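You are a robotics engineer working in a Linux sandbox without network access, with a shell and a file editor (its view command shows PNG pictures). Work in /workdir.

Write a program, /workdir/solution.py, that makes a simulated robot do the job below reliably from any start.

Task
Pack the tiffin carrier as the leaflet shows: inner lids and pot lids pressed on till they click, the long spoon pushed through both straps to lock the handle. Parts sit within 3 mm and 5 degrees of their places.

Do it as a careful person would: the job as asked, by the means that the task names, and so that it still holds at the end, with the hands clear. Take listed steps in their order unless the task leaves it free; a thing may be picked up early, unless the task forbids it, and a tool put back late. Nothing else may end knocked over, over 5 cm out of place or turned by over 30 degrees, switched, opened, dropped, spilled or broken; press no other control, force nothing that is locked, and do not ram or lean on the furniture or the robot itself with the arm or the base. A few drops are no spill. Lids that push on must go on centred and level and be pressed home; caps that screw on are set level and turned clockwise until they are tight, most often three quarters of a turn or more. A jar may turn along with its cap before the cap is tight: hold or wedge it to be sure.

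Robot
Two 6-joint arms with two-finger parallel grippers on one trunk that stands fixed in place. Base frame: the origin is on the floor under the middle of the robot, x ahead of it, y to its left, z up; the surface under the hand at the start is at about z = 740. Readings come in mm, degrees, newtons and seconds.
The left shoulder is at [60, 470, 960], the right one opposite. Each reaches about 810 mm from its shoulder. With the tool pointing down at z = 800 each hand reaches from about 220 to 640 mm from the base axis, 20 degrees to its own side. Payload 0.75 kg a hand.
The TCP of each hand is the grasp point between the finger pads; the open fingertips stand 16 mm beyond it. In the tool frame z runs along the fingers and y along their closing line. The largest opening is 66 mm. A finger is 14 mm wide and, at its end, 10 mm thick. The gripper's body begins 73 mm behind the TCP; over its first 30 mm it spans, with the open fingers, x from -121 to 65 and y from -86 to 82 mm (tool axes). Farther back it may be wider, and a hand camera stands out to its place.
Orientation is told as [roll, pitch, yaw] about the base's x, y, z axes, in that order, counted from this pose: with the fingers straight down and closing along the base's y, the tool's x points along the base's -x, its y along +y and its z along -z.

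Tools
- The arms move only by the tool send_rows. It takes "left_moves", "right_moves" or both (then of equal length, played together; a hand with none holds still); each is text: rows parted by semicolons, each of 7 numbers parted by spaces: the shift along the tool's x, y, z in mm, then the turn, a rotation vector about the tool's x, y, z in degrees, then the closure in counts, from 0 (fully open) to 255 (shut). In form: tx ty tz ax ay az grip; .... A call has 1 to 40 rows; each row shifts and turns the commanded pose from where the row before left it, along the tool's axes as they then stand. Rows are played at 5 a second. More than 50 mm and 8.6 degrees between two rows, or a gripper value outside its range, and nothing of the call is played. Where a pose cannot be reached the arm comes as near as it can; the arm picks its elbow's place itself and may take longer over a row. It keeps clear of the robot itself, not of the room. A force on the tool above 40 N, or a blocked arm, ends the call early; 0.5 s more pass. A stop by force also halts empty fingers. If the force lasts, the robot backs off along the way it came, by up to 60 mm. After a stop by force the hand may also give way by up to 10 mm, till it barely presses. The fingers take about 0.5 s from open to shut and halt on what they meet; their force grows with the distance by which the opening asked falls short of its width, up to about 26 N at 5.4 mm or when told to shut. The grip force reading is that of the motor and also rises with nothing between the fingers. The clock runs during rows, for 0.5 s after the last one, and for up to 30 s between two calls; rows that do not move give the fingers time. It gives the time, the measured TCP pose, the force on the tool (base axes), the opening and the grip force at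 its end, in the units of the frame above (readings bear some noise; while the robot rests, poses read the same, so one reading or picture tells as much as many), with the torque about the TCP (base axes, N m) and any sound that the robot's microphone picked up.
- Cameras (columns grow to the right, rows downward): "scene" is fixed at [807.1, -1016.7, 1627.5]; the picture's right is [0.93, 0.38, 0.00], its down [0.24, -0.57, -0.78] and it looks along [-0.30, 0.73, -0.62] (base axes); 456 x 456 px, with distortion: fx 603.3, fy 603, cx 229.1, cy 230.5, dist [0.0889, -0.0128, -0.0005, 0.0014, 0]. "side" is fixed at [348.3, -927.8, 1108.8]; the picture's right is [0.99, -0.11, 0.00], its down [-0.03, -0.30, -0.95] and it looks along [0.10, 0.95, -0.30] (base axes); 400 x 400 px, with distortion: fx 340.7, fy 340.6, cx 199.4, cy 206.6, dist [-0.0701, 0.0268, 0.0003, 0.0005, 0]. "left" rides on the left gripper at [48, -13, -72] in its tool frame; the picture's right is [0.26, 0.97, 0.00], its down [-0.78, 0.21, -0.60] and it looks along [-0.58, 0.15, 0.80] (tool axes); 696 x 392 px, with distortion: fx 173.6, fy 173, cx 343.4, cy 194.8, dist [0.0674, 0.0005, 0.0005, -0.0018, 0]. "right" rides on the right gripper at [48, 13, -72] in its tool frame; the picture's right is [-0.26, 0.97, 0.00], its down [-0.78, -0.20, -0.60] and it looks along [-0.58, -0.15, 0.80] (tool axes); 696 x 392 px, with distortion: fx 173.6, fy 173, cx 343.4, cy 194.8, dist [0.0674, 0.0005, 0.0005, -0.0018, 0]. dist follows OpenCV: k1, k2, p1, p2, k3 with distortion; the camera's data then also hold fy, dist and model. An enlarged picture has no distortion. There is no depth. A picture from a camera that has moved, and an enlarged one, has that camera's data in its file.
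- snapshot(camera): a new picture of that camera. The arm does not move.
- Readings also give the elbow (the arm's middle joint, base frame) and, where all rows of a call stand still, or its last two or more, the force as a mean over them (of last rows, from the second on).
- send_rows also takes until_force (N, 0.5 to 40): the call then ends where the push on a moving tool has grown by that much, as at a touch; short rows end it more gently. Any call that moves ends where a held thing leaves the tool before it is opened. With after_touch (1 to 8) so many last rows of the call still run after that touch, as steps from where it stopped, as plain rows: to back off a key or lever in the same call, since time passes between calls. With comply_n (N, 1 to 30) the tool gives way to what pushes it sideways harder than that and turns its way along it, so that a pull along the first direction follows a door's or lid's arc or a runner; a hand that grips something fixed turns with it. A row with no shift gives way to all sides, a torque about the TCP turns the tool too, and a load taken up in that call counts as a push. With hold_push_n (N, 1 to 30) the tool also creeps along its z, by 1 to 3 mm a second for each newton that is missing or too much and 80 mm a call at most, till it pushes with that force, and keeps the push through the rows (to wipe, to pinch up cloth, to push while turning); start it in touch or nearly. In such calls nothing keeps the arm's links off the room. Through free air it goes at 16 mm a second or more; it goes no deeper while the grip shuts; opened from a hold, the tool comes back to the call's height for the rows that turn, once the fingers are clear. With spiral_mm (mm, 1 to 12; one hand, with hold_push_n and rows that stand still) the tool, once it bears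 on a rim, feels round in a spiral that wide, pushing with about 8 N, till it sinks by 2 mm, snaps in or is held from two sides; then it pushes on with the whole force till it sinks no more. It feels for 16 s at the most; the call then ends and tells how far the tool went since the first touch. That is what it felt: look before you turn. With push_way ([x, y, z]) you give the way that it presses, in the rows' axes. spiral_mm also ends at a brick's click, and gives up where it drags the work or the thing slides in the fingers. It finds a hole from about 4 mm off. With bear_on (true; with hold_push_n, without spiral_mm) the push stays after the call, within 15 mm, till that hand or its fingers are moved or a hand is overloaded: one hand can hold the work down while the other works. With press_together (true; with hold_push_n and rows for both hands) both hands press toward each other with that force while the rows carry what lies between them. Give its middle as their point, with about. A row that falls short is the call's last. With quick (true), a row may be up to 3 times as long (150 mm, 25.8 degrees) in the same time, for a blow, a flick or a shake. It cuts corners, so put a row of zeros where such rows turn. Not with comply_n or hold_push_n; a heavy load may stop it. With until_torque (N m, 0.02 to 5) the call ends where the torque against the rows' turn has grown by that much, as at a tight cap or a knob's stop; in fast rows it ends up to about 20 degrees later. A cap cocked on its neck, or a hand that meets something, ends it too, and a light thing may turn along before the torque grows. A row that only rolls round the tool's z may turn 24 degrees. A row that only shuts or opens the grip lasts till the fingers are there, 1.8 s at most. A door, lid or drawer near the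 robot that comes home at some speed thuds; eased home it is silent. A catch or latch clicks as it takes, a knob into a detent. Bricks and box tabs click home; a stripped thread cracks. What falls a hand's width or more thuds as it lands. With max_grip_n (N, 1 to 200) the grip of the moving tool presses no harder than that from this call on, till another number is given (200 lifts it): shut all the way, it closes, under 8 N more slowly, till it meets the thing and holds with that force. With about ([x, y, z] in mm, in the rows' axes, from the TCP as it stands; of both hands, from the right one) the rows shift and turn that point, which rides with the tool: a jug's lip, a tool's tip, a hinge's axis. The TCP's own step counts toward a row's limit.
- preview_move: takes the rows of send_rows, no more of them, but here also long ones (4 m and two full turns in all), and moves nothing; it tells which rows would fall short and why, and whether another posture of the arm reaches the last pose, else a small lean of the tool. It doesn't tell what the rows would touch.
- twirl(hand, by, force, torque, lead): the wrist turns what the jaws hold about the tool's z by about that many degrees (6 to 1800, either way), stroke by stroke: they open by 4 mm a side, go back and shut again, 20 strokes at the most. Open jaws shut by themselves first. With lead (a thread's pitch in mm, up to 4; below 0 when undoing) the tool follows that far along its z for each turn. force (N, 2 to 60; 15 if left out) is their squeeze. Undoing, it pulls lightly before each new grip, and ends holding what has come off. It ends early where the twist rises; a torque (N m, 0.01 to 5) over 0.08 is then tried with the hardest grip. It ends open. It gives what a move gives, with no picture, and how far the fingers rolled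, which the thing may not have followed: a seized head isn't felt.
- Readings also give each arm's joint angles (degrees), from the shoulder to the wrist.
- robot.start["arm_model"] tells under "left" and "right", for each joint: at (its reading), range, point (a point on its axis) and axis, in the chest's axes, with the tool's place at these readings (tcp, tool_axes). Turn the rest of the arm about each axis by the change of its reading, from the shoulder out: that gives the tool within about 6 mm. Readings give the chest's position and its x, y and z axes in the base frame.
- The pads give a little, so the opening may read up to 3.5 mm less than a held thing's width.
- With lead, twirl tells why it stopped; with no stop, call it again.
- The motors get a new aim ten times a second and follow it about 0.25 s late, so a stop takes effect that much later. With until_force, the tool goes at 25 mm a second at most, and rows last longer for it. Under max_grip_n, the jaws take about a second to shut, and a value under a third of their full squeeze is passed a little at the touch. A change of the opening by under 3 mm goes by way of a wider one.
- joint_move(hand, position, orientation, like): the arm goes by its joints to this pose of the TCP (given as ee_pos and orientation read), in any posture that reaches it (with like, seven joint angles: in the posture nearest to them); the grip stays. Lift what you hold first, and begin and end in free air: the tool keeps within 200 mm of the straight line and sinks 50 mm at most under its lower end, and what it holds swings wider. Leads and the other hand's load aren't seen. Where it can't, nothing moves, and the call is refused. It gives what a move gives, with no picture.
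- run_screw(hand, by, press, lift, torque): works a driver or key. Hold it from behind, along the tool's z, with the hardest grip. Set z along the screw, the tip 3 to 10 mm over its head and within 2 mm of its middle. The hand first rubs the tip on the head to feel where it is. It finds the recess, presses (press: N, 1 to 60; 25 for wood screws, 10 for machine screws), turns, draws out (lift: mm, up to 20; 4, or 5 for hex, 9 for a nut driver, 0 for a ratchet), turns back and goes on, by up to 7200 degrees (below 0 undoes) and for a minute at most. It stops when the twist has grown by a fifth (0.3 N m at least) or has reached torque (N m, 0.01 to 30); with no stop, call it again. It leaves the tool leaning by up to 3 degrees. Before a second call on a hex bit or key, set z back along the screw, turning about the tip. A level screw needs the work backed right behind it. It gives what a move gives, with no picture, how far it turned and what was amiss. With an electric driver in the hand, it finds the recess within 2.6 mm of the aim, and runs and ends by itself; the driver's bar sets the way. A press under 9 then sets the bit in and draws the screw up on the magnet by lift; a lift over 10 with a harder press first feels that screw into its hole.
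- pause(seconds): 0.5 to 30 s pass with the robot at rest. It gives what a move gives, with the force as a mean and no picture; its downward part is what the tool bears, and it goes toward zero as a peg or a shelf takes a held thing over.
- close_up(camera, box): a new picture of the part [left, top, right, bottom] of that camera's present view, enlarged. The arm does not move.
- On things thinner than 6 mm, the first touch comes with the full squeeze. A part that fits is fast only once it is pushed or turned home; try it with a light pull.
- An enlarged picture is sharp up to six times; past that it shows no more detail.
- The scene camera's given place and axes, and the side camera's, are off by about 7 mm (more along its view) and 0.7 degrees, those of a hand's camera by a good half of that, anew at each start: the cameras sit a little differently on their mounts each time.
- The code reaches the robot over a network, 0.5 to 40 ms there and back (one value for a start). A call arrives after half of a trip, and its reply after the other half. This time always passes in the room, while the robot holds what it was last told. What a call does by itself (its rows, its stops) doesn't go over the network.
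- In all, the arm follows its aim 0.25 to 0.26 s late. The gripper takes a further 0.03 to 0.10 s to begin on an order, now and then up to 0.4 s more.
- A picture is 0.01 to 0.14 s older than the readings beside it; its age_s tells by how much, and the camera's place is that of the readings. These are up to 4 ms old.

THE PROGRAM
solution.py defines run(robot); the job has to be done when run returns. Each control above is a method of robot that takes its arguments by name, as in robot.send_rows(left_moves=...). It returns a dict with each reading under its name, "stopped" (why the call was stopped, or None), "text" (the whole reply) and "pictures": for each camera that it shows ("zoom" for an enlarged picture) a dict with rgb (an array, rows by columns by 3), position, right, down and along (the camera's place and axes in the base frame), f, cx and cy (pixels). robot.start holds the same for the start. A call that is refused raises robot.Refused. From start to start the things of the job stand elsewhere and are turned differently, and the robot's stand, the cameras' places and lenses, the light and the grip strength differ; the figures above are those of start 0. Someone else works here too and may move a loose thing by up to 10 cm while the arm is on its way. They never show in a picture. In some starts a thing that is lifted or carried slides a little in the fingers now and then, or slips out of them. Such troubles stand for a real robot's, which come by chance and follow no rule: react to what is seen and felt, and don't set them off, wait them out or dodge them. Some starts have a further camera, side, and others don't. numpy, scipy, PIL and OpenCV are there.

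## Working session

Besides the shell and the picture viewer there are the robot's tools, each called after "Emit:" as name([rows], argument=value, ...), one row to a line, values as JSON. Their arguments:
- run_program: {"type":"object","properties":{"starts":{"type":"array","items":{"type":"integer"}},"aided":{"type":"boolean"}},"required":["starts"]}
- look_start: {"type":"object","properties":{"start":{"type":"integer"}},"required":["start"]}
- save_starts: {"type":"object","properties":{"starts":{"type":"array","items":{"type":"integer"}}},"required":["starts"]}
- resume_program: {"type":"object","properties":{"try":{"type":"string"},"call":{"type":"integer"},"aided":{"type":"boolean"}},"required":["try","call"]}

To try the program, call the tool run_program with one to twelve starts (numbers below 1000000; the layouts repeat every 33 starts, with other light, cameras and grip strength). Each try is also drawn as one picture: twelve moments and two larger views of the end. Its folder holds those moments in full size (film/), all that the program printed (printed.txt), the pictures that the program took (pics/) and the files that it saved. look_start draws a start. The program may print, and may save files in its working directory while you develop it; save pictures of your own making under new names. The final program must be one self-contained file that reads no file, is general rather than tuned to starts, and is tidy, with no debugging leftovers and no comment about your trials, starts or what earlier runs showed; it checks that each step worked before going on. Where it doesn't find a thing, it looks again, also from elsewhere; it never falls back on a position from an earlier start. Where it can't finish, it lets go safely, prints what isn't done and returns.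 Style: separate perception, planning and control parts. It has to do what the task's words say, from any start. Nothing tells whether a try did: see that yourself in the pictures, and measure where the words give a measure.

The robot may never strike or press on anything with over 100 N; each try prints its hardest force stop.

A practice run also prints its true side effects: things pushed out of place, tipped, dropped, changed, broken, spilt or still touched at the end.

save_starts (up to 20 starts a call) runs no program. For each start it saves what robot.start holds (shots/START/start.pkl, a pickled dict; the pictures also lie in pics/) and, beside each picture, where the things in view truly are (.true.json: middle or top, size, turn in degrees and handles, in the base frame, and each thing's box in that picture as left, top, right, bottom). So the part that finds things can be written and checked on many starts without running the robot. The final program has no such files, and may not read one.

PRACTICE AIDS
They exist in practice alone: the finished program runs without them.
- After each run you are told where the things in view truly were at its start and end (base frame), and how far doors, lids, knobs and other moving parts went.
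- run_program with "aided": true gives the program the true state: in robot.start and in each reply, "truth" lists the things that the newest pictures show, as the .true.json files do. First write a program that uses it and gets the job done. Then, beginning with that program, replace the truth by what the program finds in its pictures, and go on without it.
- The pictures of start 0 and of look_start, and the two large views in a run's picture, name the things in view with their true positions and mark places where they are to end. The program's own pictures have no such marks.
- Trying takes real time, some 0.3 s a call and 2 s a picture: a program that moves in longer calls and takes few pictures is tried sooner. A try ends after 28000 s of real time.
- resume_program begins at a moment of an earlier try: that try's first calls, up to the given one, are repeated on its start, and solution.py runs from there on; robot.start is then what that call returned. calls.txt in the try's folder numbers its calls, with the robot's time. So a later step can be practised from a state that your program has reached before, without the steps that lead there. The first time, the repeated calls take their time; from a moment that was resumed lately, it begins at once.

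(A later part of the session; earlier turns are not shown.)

```bash
cd /workdir; cat src/f_control.py; cat /tmp/st.py; cat dev/drops.py; cat dev/logger.py
```

```text
# ======================================================================================
# Control: one arm
# ======================================================================================

class Mishap(Exception):
    """Something did not go as planned."""


class NoWay(Mishap):
    """No clear way was found, and nothing has moved."""


class Link:
    """The robot, with its newest readings and the sounds since they were last cleared."""

    def __init__(self, robot):
        self.robot, self.readings, self.sounds = robot, robot.start, ""

    def play(self, side, rows):
        try:
            self.readings = self.robot.send_rows(**{side + "_moves": ";".join(rows)})
        except self.robot.Refused as refusal:
            raise Mishap(f"a move was refused ({refusal})")
        self.sounds += str(self.readings.get("heard") or "")
        return self.readings["stopped"]

    def picture(self, camera, place, points=None):
        """A picture from a camera that has a pose, enlarged on some points as far as they allow."""
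        lens = self.robot.start["pictures"][camera]
        size = np.array(lens["rgb"].shape[1::-1])
        seen = apply(inv(place), np.zeros((0, 3)) if points is None else points)
        seen = seen[(seen[:, 2] > 20) & (np.abs(seen[:, :2]) < 0.45 * size / lens["f"] * seen[:, 2:]).all(1)]
        low, high = np.zeros(2), size
        if len(seen):
            matrix = np.array([[lens["f"], 0, lens["cx"]], [0, lens["fy"], lens["cy"]], [0, 0, 1]])
            pixels = cv2.projectPoints(seen, np.zeros(3), np.zeros(3), matrix, np.array(lens["dist"], float))[0][:, 0]
            margin = 6 + 14 * lens["f"] / np.median(seen[:, 2])
            half = size / 2 * np.clip(((np.ptp(pixels, axis=0) + margin) / size).max(), 1 / 6, 1)
            middle = np.clip((pixels.min(0) + pixels.max(0)) / 2, half, size - half)
            low, high = middle - half, middle + half
        return self.robot.close_up(camera=camera, box=[int(edge) for edge in (*low, *high)])["pictures"]["zoom"]

    def tool(self, side):
        attitude = Rotation.from_euler("xyz", self.readings[side + "_orientation"], degrees=True).as_matrix()
        return pose(attitude @ DOWN[:3, :3], self.readings[side + "_ee_pos"])


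def paced(keys, speed):
    """One pose a row along a path, at no more than `speed` mm a row, and slowly at its ends and corners."""
    poses = densify(keys, 1.0, rad(0.3))
    steps = np.diff(poses[:, :3, 3], axis=0)
    turns = np.arccos(np.clip((np.einsum("nij,nij->n", poses[1:, :3, :3], poses[:-1, :3, :3]) - 1) / 2, -1, 1))
    lengths = np.maximum(np.maximum(norm(steps, axis=1), 280 * turns), 1e-6)
    along = np.r_[0, np.cumsum(lengths)]
    limits = np.full(len(along), float(speed))
    limits[[0, -1]] = min(4, speed)
    real = np.nonzero(norm(steps, axis=1) > 0.05)[0]
    kinks = norm(np.diff(unit(steps[real]), axis=0), axis=1)
    limits[real[1:]] = np.clip(6 / (kinks + 1e-6), min(4, speed), speed)
    speeds = np.sqrt((limits**2 + 14 * np.abs(along[:, None] - along)).min(1))
    times = np.r_[0, np.cumsum(2 * lengths / (speeds[1:] + speeds[:-1]))]
    count = max(1, int(np.ceil(times[-1] - 0.01)))
    return poses[np.minimum(np.searchsorted(times, np.arange(1, count + 1) * times[-1] / count - 1e-9), len(times) - 1)]


class Arm:
    """Moves one hand to true poses, making up for its soft joints' sag and play, and takes its pictures."""
    PLAY = rad([0.12, 0.78, 0.4, 0.13, 0.18, 0.13])
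    STIFFNESS = deg([2000, 4500, 2300, 900, 1200, 300])

    def __init__(self, link, side):
        self.link, self.side = link, side
        self.model = ArmModel(side, inv(link.tool(side)) @ camera_pose(link.robot.start["pictures"][side]))
        self.command, self.sag, self.lead, self.closure = self.joints, np.zeros(6), np.zeros(6), 0
        self.aimed = self.joints

    @property
    def joints(self):
        return inverse(self.side, self.link.tool(self.side))

    @property
    def pose(self):
        return self.model.tool(self.joints)

    @property
    def width(self):
        return self.link.readings[self.side + "_grip_width"]

    def send(self, commands):
        poses = forward(self.side, np.array([self.command, *commands]))
        steps = [untwist(inv(A) @ B) for A, B in zip(poses[:-1], poses[1:])]
        rows = [" ".join(f"{v:.4f}" for v in (*step[:3], *deg(step[3:]))) + f" {self.closure}" for step in steps]
        for first in range(0, len(rows), 40):
            stopped = self.link.play(self.side, rows[first:first + 40])
            if stopped:
                self.command = self.aimed = self.joints
                raise Mishap(stopped)
            self.command = commands[min(first + 40, len(rows)) - 1]

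    def drive(self, path):
        """Runs through joint angles, leading each joint by its play in the way that it turns."""
        commands = []
        for q in path:
            change = q - self.aimed
            self.lead = self.lead + np.clip(np.abs(change) / rad(0.12), 0, 1) * (np.sign(change) * self.PLAY - self.lead)
            self.aimed = q
            commands.append(q + self.lead + self.sag)
        self.send(commands)

    def move(self, *poses, speed=32):
        """Moves through free air, and learns from where the hand ends how the joints sag."""
        self.aimed = begun = self.joints
        self.lead = np.clip(self.command - begun - self.sag, -self.PLAY, self.PLAY)
        self.sag = self.command - begun - self.lead
        self.drive(self.model.joints(paced([self.pose, *poses], speed)))
        turned = np.abs(self.joints - begun)
        gain = np.select([turned > rad(3), turned > rad(0.15)], [0.8, 0.4], 0.25)
        self.sag = self.sag + gain * (self.aimed - self.joints)

    def glide(self, goal, way, distances):
        """Closes in on a pose by short moves, each of which mends the sideways error of the last."""
        for distance in distances:
            self.move(shift(*way * distance) @ goal, speed=4)

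    def bear(self, goal, force=0.0):
        """Goes to a pose while in touch with something, and bears down on it with a force (N)."""
        q = self.model.joints(goal)
        aim = q - force * jacobian(self.side, q, goal[:3, 3])[2] / self.STIFFNESS
        size = separation(forward(self.side, aim), forward(self.side, self.aimed))[0]
        self.drive(np.linspace(self.aimed, aim, int(size / 2.5) + 2)[1:])

    def relax(self):
        """Stops pushing any way, so that the hand stays where it is when it lets go."""
        self.aimed, self.lead = self.joints, np.zeros(6)
        self.send([self.aimed + self.sag])

    def sink(self, goal, height):
        """Goes down to a pose from a height over it, unless the hand is held up; returns the height that is left."""
        for aim in np.arange(height, -6, -6):
            self.bear(shift(z=aim) @ goal)
            if self.pose[2, 3] - goal[2, 3] > aim + 5:
                break
        return self.pose[2, 3] - goal[2, 3]

    def grip(self, opening):
        self.closure = int(round(np.interp(opening, [0, 10, 17, 33, 49, 66], [255, 220, 190, 128, 64, 0])))
        self.send([self.command])

    def snap(self, points=None):
        return self.link.picture(self.side, self.pose @ self.model.mount(), points)

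    def look(self, points=None):
        return View(self.snap(points), self.model, max(self.width, 0))
import pickle,glob,re,numpy as np
for d in sorted(glob.glob('shots/*'),key=lambda s:int(re.findall(r'\d+',s)[0])):
    s=pickle.load(open(d+'/start.pkl','rb')); n=int(d[6:])
    print(n,n%33,'L',np.round(s['left_ee_pos']),np.round(s['left_orientation']),np.round(s['left_elbow']),'R',np.round(s['right_ee_pos']),np.round(s['right_orientation']),list(s['pictures']), np.round(s['pictures']['scene']['position']))

# ---------------- development: the fingers are opened on purpose, to try the recovery ----------------
DROPS={}
def _plan_drops(j,r,robot):
    rnd=np.random.default_rng(int(abs(sum(robot.start['left_ee_pos'])*10+sum(robot.start['right_ee_pos'])*1000))); names=list(dict.fromkeys(s.name for s in j.steps))
    for n in [rnd.choice(names[:6]),*rnd.choice(names[6:12],2,replace=False)]: DROPS[str(n)]=('share',rnd.uniform(.03,.95))
    DROPS['spoon']=('mm',rnd.uniform(4,150)) if rnd.random()<.55 else ('share',rnd.uniform(.4,1.02))
    print('forced drops',DROPS,file=LOG)
wrapm(Job,'__init__',after=_plan_drops)
_real_send=Arm.send
def _send_drop(a,commands):
    j=G['job']; h=j.hold
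    if h and h.arm is a and j.steps and j.step.name in DROPS and h.thing.kind==j.step.kind and G.get('carrying') is h:
        kind,v=DROPS[j.step.name]; seat=j.seat[:3,3]; D=v if kind=='mm' else max(10,v*norm(h.taken_from[:3,3]-seat))
        for i,c in enumerate(commands):
            p=(a.model.tool(c-a.sag)@h.inside)[:3,3]
            if norm(p-seat)<D:
                del DROPS[j.step.name]; _real_send(a,commands[:i+1][:-1] or commands[:1]); a.closure=int(np.interp(a.width+22,[0,66],[255,0])); _real_send(a,[commands[i]]*2)
                say('   FORCED DROP of',j.step.name,'at',f1(p),'from seat',f1(p-seat)); raise Mishap('dropped on purpose')
    return _real_send(a,commands)
Arm.send=_send_drop
wrapm(Job,'insert',before=lambda j,plan,again: G.update(carrying=j.hold))


# ---------------- development log ----------------
import pickle,time,traceback
np.set_printoptions(linewidth=220,suppress=True,precision=1)
LOG=open('log.txt','w'); EV=[]; G={'truth':{},'n':0,'pics':0}
def say(*a):
    print('[%d %.0f]'%(G['n'],G['job'].link.readings['t']),*a,file=LOG,flush=True)
def f1(v): return '('+' '.join('%.1f'%x for x in np.ravel(v))+')'
def tru(thing,near=None):
    c=[t for t in G.get('now') or [] if NAME.get(t['name'],t['name']) in (thing.name,thing.kind)]
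    if not c: return None
    ref=thing.place if near is None else near
    t=min(c,key=lambda t:norm(np.array(t['centre'])-ref)); p=np.array(t['centre'],float)
    if thing.kind=='frame': p[2]=750
    elif thing.kind!='spoon': p[2]-=thing.shape.height/2
    return p,t
def mid(thing,T=None):
    T=thing.pose if T is None else T
    if thing.kind=='frame': return T[:3,3]
    return T[:3,3] if thing.kind=='spoon' else apply(T,[0,0,thing.shape.height/2])-[0,0,thing.shape.height/2]
def wrapm(cls,name,before=None,after=None):
    old=getattr(cls,name)
    def new(self,*a,**k):
        if before: before(self,*a,**k)
        r=old(self,*a,**k)
        if after:
            try: after(self,r,*a,**k)
            except Exception: say('logger',traceback.format_exc()[-300:])
        return r
    setattr(cls,name,new)
class Spy:
    def __init__(s,robot): s.robot=robot; s.start=robot.start; s.Refused=robot.Refused
    def send_rows(s,**k): return s.robot.send_rows(**k)
    def close_up(s,camera,box):
        r=s.robot.close_up(camera=camera,box=box); G['n']+=1; G['pics']+=1; p=r['pictures']['zoom']; p['index']=G['pics']
        G['now']=(G.get('now') or [])*G.get('fresh',0)+(r.get('truth') or []); G['fresh']=1
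        EV.append(('pic',G['n'],dict({k:v for k,v in p.items() if k!='rgb'},cam=camera,truth=r.get('truth'))))
        return r
def _play(self,r,side,rows):
    G['n']+=1; G['fresh']=0
    if r or self.readings.get('heard'): say('   !!',r,self.readings.get('heard'))
wrapm(Link,'play',after=_play)
def _vinit(self,r,picture,*a,**k): self.index=picture['index']
wrapm(View,'read',after=_vinit)
NM={id(v):k for k,v in SHAPES.items()}
def _winit(w,r,picture,camera,views,doubt=1): w.idle=[vrec(v) for v in views[1:]]
wrapm(Watch,'__init__',after=_winit)
def vrec(v): return dict(index=v.index,camera=v.camera(),idle=v.idle) if isinstance(v,Watch) else dict(index=v.index,opening=v.opening,error=v.model.error.copy(),told=v.model.told_mount)
def state(t): return [(x.name,x.kind,x.pose.copy(),x.packed,x.closed) for x in t.things]
def tag(t): return '%s%d/%d'%('' if t.found else 'FAIL',t.seen,100*t.agreement)
_follow=follow
def follow(views,parts,start,spread,others,pivot,guesses=()):
    t=_follow(views,parts,start,spread,others,pivot,guesses); T=t.pose() if t.found else None
    EV.append(('follow',G['n'],dict(views=[vrec(v) for v in views],parts=[(NM[id(s)],p) for s,p in parts],start=start,spread=spread,pivot=pivot,out=T,others=[([(NM[id(s)],p) for s,p in o.parts],o.pose()) for o in others],step=G['job'].steps[0].name)))
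    G.setdefault('fits',[]).append(tag(t)); return t
def _watch(j,r,view,thing): G['watches']=[vrec(w) for w in r]
wrapm(Job,'watch',after=_watch)
def _sight0(j,views,thing,all_round=False): G.pop('watches',None); G['pend']=dict(views=[vrec(v) for v in views],before=state(j.table),board=j.table.board,thing=j.table.things.index(thing),step=j.step.name)
def _sight(j,r,views,thing,all_round=False):
    if 'watches' in G and len(views)==2: G['pend']['views']+=G['watches']
    else: G.pop('pend')
wrapm(Job,'sight_carrier',before=_sight0,after=_sight)
def _see(t,r,views,thing,spread,pivot=None,watches=(),guesses=()):
    e=G.pop('pend',None)
    if e: e.update(spread=spread,pivot=pivot,after=state(t)); EV.append(('round',G['n'],e)); G['fits'].append('='+tag(r)); G['seen']=thing.pose.copy()
wrapm(Table,'see',after=_see)
_gone=gone_along
def gone_along(*a):
    r=_gone(*a); say('     carrier went',r); return r
wrapm(Table,'lines_up',after=lambda t,r,w,*a: G.setdefault('fits',[]).append('W%s%.0f'%('' if r else 'FAIL',norm(apply(twist(w.model.error),apply(inv(w.camera()),t.frame.place))-apply(inv(w.camera()),t.frame.place)))))
wrapm(Table,'take_stock',before=lambda t,views,step: EV.append(('stock',G['n'],dict(views=[vrec(v) for v in views],before=state(t),board=t.board,step=step.name))))
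def _route(r,out):
    if out is None: EV.append(('noway',G['n'],dict(things=state(G['job'].table),board=r.room.board,side=r.side,ends=r.poses(r.ends),opening=r.opening,load=r.load and (NM[id(r.load[0])],r.load[1]),held=G['job'].hold and G['job'].table.things.index(G['job'].hold.thing)))); say('   no way',f1(r.end_rooms))
    elif r.load: say('     route',len(out),'high',int((np.array([(T@r.load[1])[2,3] for T in out])>820).sum()))
wrapm(Router,'route',after=_route)
def fits(): return ' '.join(G.pop('fits',[])[-7:])
def _survey(j,r):
    say('survey missing',r,'board',f1(j.table.board[:2,3]),*[h[0]+f1(deg(a.model.error[:6]))+f1(a.model.error[9:12]) for h,a in j.arms.items()])
    say('   ',' '.join('%s%s%s'%(t.name,f1(t.place),'^%d'%deg(lean_of(t.pose)) if lean_of(t.pose)>.04 else '') for t in j.table.things))
wrapm(Job,'survey',after=_survey)
def _pick0(j,thing,plan): say('== pick',thing.name,plan.side,'rating %.0f'%plan.rating,'tilt %.0f'%deg(lean_of(plan.pick@DOWN)),'heading %.0f>%.0f'%(deg(yaw_of(plan.pick@DOWN)),deg(yaw_of(plan.place@DOWN))),'again'*thing.packed); G['was']=thing.pose.copy()
def _hinit(h,r,arm,thing,grasp):
    s=replace(thing.shape,samples=360).symmetries()@grasp.pose; e=min((untwist(inv(T)@inv(h.inside)) for T in s),key=lambda e:norm(e[3:]))
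    say('   grasp: seen-survey',f1(thing.place-G['was'][:3,3]),'tool err',f1(e[:3]),'width',arm.width,fits()); G['in0']=h.inside
wrapm(Job,'approach',before=_pick0); wrapm(Hold,'__init__',after=_hinit)
def inhand(h):
    d=untwist(inv(G['in0'])@h.inside); G['in0']=h.inside; t=tru(h.thing,h.pose[:3,3])
    return 'hand'+f1(d[:3])+f1(deg(d[3:]))+' lean %.1f'%deg(lean_of(h.pose))+('/%s'%t[1].get('tilt') if t else '')
wrapm(Job,'lift',after=lambda j,r: say('   lifted',*((inhand(j.hold),'w',j.hold.arm.width) if r else ('SET BACK',)),fits()))
def _align(j,r,place,all_round=False,play=1):
    step=j.step; h=j.hold; fr=j.table.frame; rel=mid(h.thing,h.pose)-j.seat[:3,3]; ref=j.vessel if j.vessel and not j.vessel.closed else fr; a,b=tru(h.thing,h.pose[:3,3]),tru(ref); s=''
    if a and b:
        true=a[0]-np.r_[b[0][:2],750+step.seat[2,3]]-(0 if ref is not fr else upright(fr.pose)[:3,:3]@(inv(fr.pose)@j.seat)[:3,3]*[1,1,0]); s='ERR'+f1(rel-true)
    say('   align'+'*'*all_round,f1(rel),s,inhand(h),'fr',f1(fr.place),'%.1f %.1f'%(deg(lean_of(fr.pose)),deg(yaw_of(fr.pose))),fits())
wrapm(Job,'align',after=_align)
def _bear(a,r,goal,force=0): say('     bear %.0f'%force,f1(a.pose[:3,3]-goal[:3,3]),'F',f1(a.link.readings[a.side+'_force']))
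wrapm(Arm,'bear',after=_bear)
def _glide(a,r,goal,way,d): say('     glide',f1(a.pose[:3,3]-goal[:3,3]-way*d[-1]))
wrapm(Arm,'glide',after=_glide)
def _send0(a,commands): G['cmd']=(a,commands[-1],commands[0])
def _send(a,r,commands):
    d=separation(forward(a.side,a.command),forward(a.side,a.joints))[0]
    if d>G.get('lagmax',18): G['lagmax']=d; say('     lag %.0f'%d,f1(deg(a.joints)),f1(deg(a.command-a.joints)))
wrapm(Arm,'send',before=_send0,after=_send)
def _inspect(j,r,t,arm):
    a,b=tru(t),tru(j.table.frame); fr=j.table.frame.pose; s=''; step=j.step; off=inv(fr@step.seat)@G['seen'] 
    if a and b: s='TRUE'+f1(upright(fr)[:3,:3].T@(a[0]-b[0])-step.seat[:3,3])+' tilt %s frame %s %s'%(a[1].get('tilt'),f1(b[0][:2]),b[1]['yaw'])
    say('   inspect',r,'stack',' '.join('%.0f,%.0f'%tuple(upright(fr)[:2,:2].T@(tru(x)[0]-b[0])[:2]) for x in j.table.things if x.packed and x.kind=='tier' and b and tru(x)),'|',f1(off[:3,3]),'%.1f'%deg(lean_of(off)),s,fits())
wrapm(Job,'sits',after=_inspect)
wrapm(Job,'put_down',before=lambda j,spot,plan: say('   put down at',f1(spot[:3,3])))
def _minit(m,r,text):
    say('   MISHAP',text,fits(),*(('q',f1(deg(G['cmd'][0].joints)),'first',f1(deg(G['cmd'][2])),'last',f1(deg(G['cmd'][1])),'F',f1(G['job'].link.readings[G['cmd'][0].side+'_force'])) if 'stopped' in text else ())); G['mis']=G.get('mis',0)+1
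    G['texts']=G.get('texts',[])[-2:]+[text]
    if G['mis']>12 or G['texts']==[text]*3: raise Abort()
Mishap.__init__=lambda self,text:(Exception.__init__(self,text),_minit(self,None,text))[0]
wrapm(Job,'__init__',after=lambda j,r,robot: G.update(job=j))
class Abort(BaseException): pass
def traced(name):
    old=getattr(Job,name)
    def new(self,*a):
        try: return old(self,*a)
        except Mishap: raise
        except Exception:
            say('   BUG',traceback.format_exc()[-900:]); G['mis']=G.get('mis',0)+2
            if G['mis']>7: raise Abort()
            raise
    setattr(Job,name,new)
for _n in('attempt','survey','let_go'): traced(_n)
_run=run
def run(robot):
    try: _run(Spy(robot))
    except Abort: print('aborted')
    except Exception: print(traceback.format_exc()[-700:])
    finally: pickle.dump(EV,open('events.pkl','wb')); say('end cpu %.0f'%time.process_time())
```

```bash
cd /workdir; cat src/b_things.py
```

```text
# ======================================================================================
# The things: sizes, bodies and grasps
# ======================================================================================
# A round thing has its origin under its middle. The frame's, the handle's and the spoon's x
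# runs along the line through the two straps, towards the spoon's bowl.

BOARD_TOP, TABLE_TOP = 750.0, 740.0
BOARD_HALF = np.array([430.0, 175.0])
STRAP_AT, STRAP_HALF, STRAP_TOP, STRAP_HOLE = 61.5, 9.0, 250.0, 236.0
FRAME_FLOOR, TIER_PITCH, TIER_HEIGHT, TIER_FLOOR, TIER_LEDGE = 4.0, 49.0, 54.0, 4.0, 31.0
POT_AT, POT_HEIGHT, POT_PLUG = 26.7, 25.0, 3.0
LID_HEIGHT = 28.0
HANDLE_GRIP = 46.5
SPOON_TIP, SPOON_BOWL, SPOON_DEPTH, SPOON_HOME = -100.0, 78.0, 6.0, 22.0
SPOON_ON_REST = shift(17, 0, 19)


def lathe(profile, spacing=7.0):
    """Points on the surface that a profile of (radius, z) sweeps about z."""
    points = []
    for a, b in zip(np.array(profile[:-1], float), np.array(profile[1:], float)):
        for f in np.linspace(0, 1, int(norm(b - a) / (1.6 * spacing)) + 2):
            r, z = a + f * (b - a)
            points.append(ring(r, z, int(2 * np.pi * r / spacing) + 4))
    return np.unique(np.concatenate(points).round(2), axis=0)


def span(a, b, spacing=6.0):
    return np.linspace(a, b, int(abs(b - a) / spacing) + 2)


def rings(*levels, count=20):
    """Points on circles of (radius, z)."""
    return np.concatenate([ring(r, z, count) for r, z in levels])


def rod(*levels):
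    """Points on circles of (radius, x) about the x axis."""
    return rings(*levels, count=16)[:, [2, 0, 1]]


# An edge is a row of 10: a point, the normals of the two faces that meet there, and how it looks
# (a bead is a rolled rim, which shows as a bright line).
ANY, BEAD, DARK, GREEN, BLUE = range(5)


def outline(corners, look=ANY, spacing=3.5):
    """The edges of a convex body; those that make its silhouette are chosen when it is seen."""
    hull, rows = ConvexHull(corners), []
    normals = hull.equations[:, :3]
    for face, k in itertools.product(range(len(normals)), range(3)):
        other = hull.neighbors[face, k]
        if other > face and normals[face] @ normals[other] < 0.9999:
            a, b = hull.points[np.delete(hull.simplices[face], k)]
            count = max(1, round(norm(b - a) / spacing))
            rows += [np.r_[a + (i + 0.5) / count * (b - a), normals[face], normals[other], look] for i in range(count)]
    return np.array(rows)


def wire(a, b, radius):
    """The edges along a round wire between two points."""
    way = unit(np.subtract(b, a))
    circle = ring(radius, 0, 12) @ np.linalg.svd(way[None])[2][[1, 2, 0]]
    edges = outline(np.r_[a + circle, b + circle], spacing=4)
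    return edges[np.abs(edges[:, 3:9].reshape(-1, 2, 3) @ way).max(1) < 0.1]


def crease(points, outwards, look=ANY):
    """A level edge that shows from every side, given its points and the way across it at each."""
    return np.c_[points, 0.01 * unit(outwards) + UP, 0.01 * unit(outwards) - UP, np.full(len(points), look)]


def rim(radius, z, count, look=ANY):
    return crease(ring(radius, z, count), ring(1, 0, count), look)


@dataclass(eq=False)
class Grasp:
    """The tool's pose in the thing's axes, and the openings before, in (from and to) and after the hold."""
    pose: np.ndarray
    open_to: float
    widths: tuple
    free_at: float
    cost: float = 0.0


def fingertips_at(place, tilt, heading=0.0, lean=0.0):
    """The tool pose whose fingertips' lowest corner is level with the place."""
    return shift(*place) @ shift(z=6 * abs(np.sin(tilt))) @ tool(heading, tilt, lean) @ shift(z=-FINGERTIP)


TILTS = rad([-30, -15, 0, 8, 15, 22, 30, 40, 50, 58])


def tilt_cost(tilt):
    """Far tilted, the hand's camera sees a round thing edge on."""
    return 2.5 * tilt**2 - 3.0 * min(tilt, 0) + 60 * max(tilt - rad(32), 0)**2


def rim_grasps(radius, top, depth, open_to, free_at):
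    """Pinches of a wall, reaching so deep below its top."""
    return [Grasp(fingertips_at((radius, way * 0.4 * depth * np.tan(tilt), top - depth), tilt, way * np.pi / 2),
                  open_to, (0.8, 6.5), free_at, 2 * tilt_cost(tilt)) for tilt in TILTS for way in (1, -1)]


def middle_grasps(z, width, open_to, free_at, reach=5.0):
    """Grasps across a round thing's axis, which crosses the pads `reach` behind their tips."""
    return [Grasp(shift(x=reach * np.sin(tilt)) @ fingertips_at((0, 0, z), tilt), open_to, (width - 5, width + 3.5),
                  free_at, tilt_cost(tilt)) for tilt in TILTS]


def bar_grasps(place, widths, open_to, free_at, leans):
    """Grasps across a part that runs along x."""
    return [Grasp(shift(*place) @ tool(np.pi, tilt, lean) @ shift(z=-6), open_to, widths, free_at, tilt_cost(tilt))
            for tilt in TILTS[2:-1] for lean in rad(leans)]


@dataclass(eq=False)
class Shape:
    """`turns` is the number of turns about z under which it looks the same; if all (0), so many `samples` are tried.

    What `rolls` on a round shaft along x serves as well on its side or its back.
    """
    cloud: np.ndarray
    hulls: list
    edges: np.ndarray
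    height: float
    radius: float
    grasps: list = field(default_factory=list)
    turns: int = 0
    samples: int = 36
    rolls: bool = False

    def symmetries(self):
        axis, count = ("x", 4) if self.rolls else ("z", self.turns or self.samples)
        return turn(axis, np.arange(count) * 2 * np.pi / count)

    def turned_like(self, seat, T):
        """A seat, turned by the symmetry that brings it nearest to a pose."""
        return min(seat @ self.symmetries(), key=lambda turned: separation(turned, T)[1])

    def lean(self, T):
        """The angle by which a pose turns its main axis."""
        k = 0 if self.rolls else 2
        return np.arccos(np.clip(T[k, k], -1, 1))

    def leeway(self, sideways, height, lean, yaw):
        """How far off its pose may be, in mm and degrees."""
        return np.array([sideways, sideways, height, max(lean, 8 * self.rolls), lean, yaw * (self.turns > 0)])


def tier_shape():
    edges = np.r_[rim(57.3, 53, 96, BEAD), outline(rings((54, 0), (58, 5), (58.4, 53), (57.6, 54.1), count=72), spacing=5)]
    return Shape(lathe([(54, 0), (58, 5), (58, 54)]), [Hull(rings((54, 0), (58.5, 5), (58.5, 54)), hollow=True)],
                 edges, TIER_HEIGHT, 58.5, rim_grasps(57.0, TIER_HEIGHT, 14, 22, 14))


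def pot_shape():
    edges = np.r_[rim(23.35, 24.1, 64, BEAD), outline(rings((21.7, 2), (24.3, 24), (23.6, 25.1), count=48))]
    return Shape(lathe([(22.2, 0), (24.5, 25)], 5), [Hull(rings((22.2, 0), (24.5, 25)), hollow=True)],
                 edges, POT_HEIGHT, 24.5, rim_grasps(23.0, POT_HEIGHT, 11, 16, 9), samples=72)


def lid_shape(radius, low, high, dome_top, knob, top, look):
    """A lid whose rim spans the heights from low to high, with a knob on its dome."""
    cloud = lathe([(radius, 0), (radius, high), (knob, dome_top), (knob, top), (0, top)])
    hulls = [Hull(rings((radius, low), (radius, high), (knob, dome_top))), Hull(rings((knob, dome_top), (knob, top)))]
    edges = outline(rings((radius, low), (radius, high), count=64), look, 6)
    return Shape(cloud, hulls, edges, top, radius, middle_grasps(dome_top + 2.5, 2 * knob, 2 * knob + 20, 2 * knob + 10))


def carrier_lid_shape():
    lid = lid_shape(58, 4, 7, 13.5, 14, LID_HEIGHT, ANY)
    knob = outline(rings((14, 13.5), (14, 26), (12.4, 27.6), count=32), DARK, 2.5)
    return replace(lid, edges=np.r_[lid.edges, rim(58, 7, 64), knob[knob[:, 2] > 14]], samples=90)


def frame_shape():
    sides = [x + np.array([-1.5, 1.5]) for x in (-STRAP_AT, STRAP_AT)]
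    straps = [np.r_[box(xs, [-9, 9], [0, STRAP_TOP - 5.5]), box(xs, [-5, 5], [STRAP_TOP])] for xs in sides]
    cloud = np.concatenate([box(xs, [-9, 0, 9], span(7, STRAP_TOP)) for xs in sides] + [lathe([(61, 3), (58, 7)])])
    bore = rod((4.65, 0))
    holes = [np.c_[bore + [x, 0, STRAP_HOLE], np.tile([face, 0, 0], (len(bore), 1)), -unit(bore), np.full(len(bore), ANY)]
             for xs in sides for x, face in zip(xs, (-1, 1))]
    foot = outline(rings((60.4, 1.8), (60.6, 4), count=64), spacing=6)
    edges = np.concatenate([outline(strap, spacing=6) for strap in straps] + holes + [foot])
    return Shape(cloud, [Hull(strap) for strap in straps], edges, STRAP_TOP, 63, turns=2)


def handle_shape():
    plate = box([-71, 71], [-16, 16], [0, 3])
    grip = rod((6.4, -31), (7.9, -29.5), (7.9, 29.5), (6.4, 31)) + [0, 0, HANDLE_GRIP]
    cloud = np.concatenate([box(span(-71, 71), [-16, 0, 16], [3]), box([-46, 46], [-13, 13], span(3, 36)),
                            box(span(-38, 38), [-7, 7], [40, 53])])
    slots = [crease(box([x + side * 2.7], span(-9, 9, 2), [3]), np.array([[side, 0, 0]] * 11))
             for x in (-STRAP_AT, STRAP_AT) for side in (-1, 1)]
    bends = box([-1, 1], [-1, 1], [1])[:, None] * [(45.5, 11.8, 7), (44, 10.2, 34.2), (31, 3.5, 44.2)]
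    legs = [wire(a, b, 1.9) for leg in bends for a, b in zip(leg[:-1], leg[1:])]
    edges = np.concatenate([outline(plate), outline(grip, DARK, 2.5), *slots, *legs])
    return Shape(cloud, [Hull(plate), Hull(grip)], edges, 54, 73,
                 bar_grasps((12, 0, HANDLE_GRIP), (11, 19.5), 40, 28, [-30, -15, 0, 15, 30]), turns=2)


def spoon_shape():
    shaft = rod((1, SPOON_TIP), (3, SPOON_TIP + 7), (3, 56))
    bowl = np.r_[ring(1, 0, 32) * [22, 15, 0] + [SPOON_BOWL, 0, 0], [[SPOON_BOWL, 0, -SPOON_DEPTH]]]
    cloud = np.concatenate([box(span(SPOON_TIP, 56), [-3, 3], [3]), bowl])
    return Shape(cloud, [Hull(shaft), Hull(bowl)], np.r_[outline(shaft), outline(bowl)], 0, 100,
                 bar_grasps((SPOON_BOWL, 0, 0), (1.5, 33.5), 50, 42, [0]), turns=1, rolls=True)


def rest_shape():
    base = box([-66, 66], [-17, 17], [0, 4])
    cloud = np.concatenate([box(span(-66, 66), [-17, 0, 17], [4]), box([-64, -56, 56, 64], span(-15, 15), [20])])
    return Shape(cloud, [Hull(base)], outline(base), 20, 68, turns=2)


def board_shape():
    slab = box(*(np.outer(BOARD_HALF, [-1, 1])), [TABLE_TOP - BOARD_TOP, 0])
    return Shape(slab, [], outline(slab, BLUE, 12), 0, 0, turns=2)


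SHAPES = {
    "frame": frame_shape(), "tier": tier_shape(), "pot": pot_shape(), "handle": handle_shape(),
    "inner lid": lid_shape(53.5, 0, 2, 2, 8, 17, ANY), "pot lid": lid_shape(24.5, POT_PLUG, 6, 6, 7, 20, GREEN),
    "carrier lid": carrier_lid_shape(), "spoon": spoon_shape(), "rest": rest_shape(), "board": board_shape(),
}


@dataclass(eq=False)
class Thing:
    name: str
    kind: str
    pose: np.ndarray
    packed: bool = False
    closed: bool = False

    @property
    def shape(self):
        return SHAPES[self.kind]

    @property
    def place(self):
        return self.pose[:3, 3]

    def cloud(self):
        return apply(self.pose, self.shape.cloud)


def called(things, name):
    return next((thing for thing in things if thing.name == name), None)


@dataclass
class Step:
    """One step of the leaflet: a thing, its seat in the frame's axes, and the tier or frame that it goes `into`.

    A lid that clicks names the thing that it `closes`. What strays by more than the `slack` is set in again.
    """
    name: str
    kind: str
    seat: np.ndarray
    into: str
    closes: str = None
    slack: float = 1.6


def leaflet():
    """The steps in their order. One that comes twice is checked again: after a lid was pressed on, or from a better place."""
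    rice, dal, rasam, empty, lid = FRAME_FLOOR + TIER_PITCH * np.arange(5)
    pots = empty + TIER_FLOOR
    pot_lids = pots + POT_HEIGHT - POT_PLUG
    dal_tier = Step("dal tier", "tier", shift(z=dal), "rice tier")
    rasam_tier = Step("rasam tier", "tier", shift(z=rasam), "dal tier")
    cashew_lid = Step("cashew pot's lid", "pot lid", shift(POT_AT, 0, pot_lids), "empty tier", "cashew pot", 1.2)
    spoon = Step("spoon", "spoon", shift(SPOON_HOME, 0, STRAP_HOLE), "frame", slack=1.2)
    return [
        Step("rice tier", "tier", shift(z=rice), "frame"),
        dal_tier,
        Step("dal tier's inner lid", "inner lid", shift(z=dal + TIER_LEDGE), "dal tier", "dal tier"),
        dal_tier,
        rasam_tier,
        Step("rasam tier's inner lid", "inner lid", shift(z=rasam + TIER_LEDGE), "rasam tier", "rasam tier"),
        rasam_tier,
        Step("empty tier", "tier", shift(z=empty), "rasam tier"),
        Step("cashew pot", "pot", shift(POT_AT, 0, pots), "empty tier"),
        Step("spice pot", "pot", shift(-POT_AT, 0, pots), "empty tier"),
        cashew_lid,
        Step("spice pot's lid", "pot lid", shift(-POT_AT, 0, pot_lids), "empty tier", "spice pot", 1.2),
        cashew_lid,
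        Step("carrier lid", "carrier lid", shift(z=lid), "empty tier"),
        Step("handle", "handle", shift(z=lid + LID_HEIGHT), "frame", slack=4.5),
        spoon,
        spoon,
    ]


@lru_cache(maxsize=None)
def finger_hulls(opening):
    """The two fingers, in the tool's axes."""
    levels = [(FINGERTIP, 6, 0, 3), (0, 11, 0, 10), (-30, 22, 3, 21), (-50, 30, 5, 27), (-73, 26, 5, 28)]
    corners = np.concatenate([box([-w, w], [opening / 2 + a, opening / 2 + b], [z]) for z, w, a, b in levels])
    return [Hull(corners), Hull(corners * [1, -1, 1])]


@lru_cache(maxsize=None)
def jaws_hull(opening):
    """The two fingers with the gap between them."""
    return Hull(np.concatenate([finger.corners for finger in finger_hulls(opening)]))


def finger_edges(opening):
    """The two straight edges of each fingertip that stand against the background in the hand's camera."""
    back, rows = span(2, 18, 2), []
    for x, y, dx, dy, out in ((5.05, 0.5, 0.157, 0.595, (1, 0.3, 0)), (-5.0, -0.2, -0.46, 0.138, (0, -1, 0))):
        across = unit(np.cross([dx, dy, -1], out))
        outward = unit(np.cross(across, [dx, dy, -1]))
        points = np.c_[x + dx * back, opening / 2 + y + dy * back, FINGERTIP - back]
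        rows.append(np.c_[points, np.tile(np.r_[0.01 * outward + across, 0.01 * outward - across, DARK], (len(back), 1))])
    one = np.concatenate(rows)
    return np.r_[one, one * [1, -1, 1, 1, -1, 1, 1, -1, 1, 1]]


@lru_cache(maxsize=None)
def body_hulls(side):
    """The gripper's rail, motor and two cameras, in the tool's axes."""
    camera_y = 13 if side == "right" else -13
    return [Hull(box([-36, 30], [-79, 79], [-100, -73])), Hull(box([-40, 24], [-30, 30], [-200, -100])),
            Hull(box([-120, -38], [-27, 27], [-146, -97])),
            Hull(box([20, 66], [camera_y - 15, camera_y + 15], [-98, -70]))]
```

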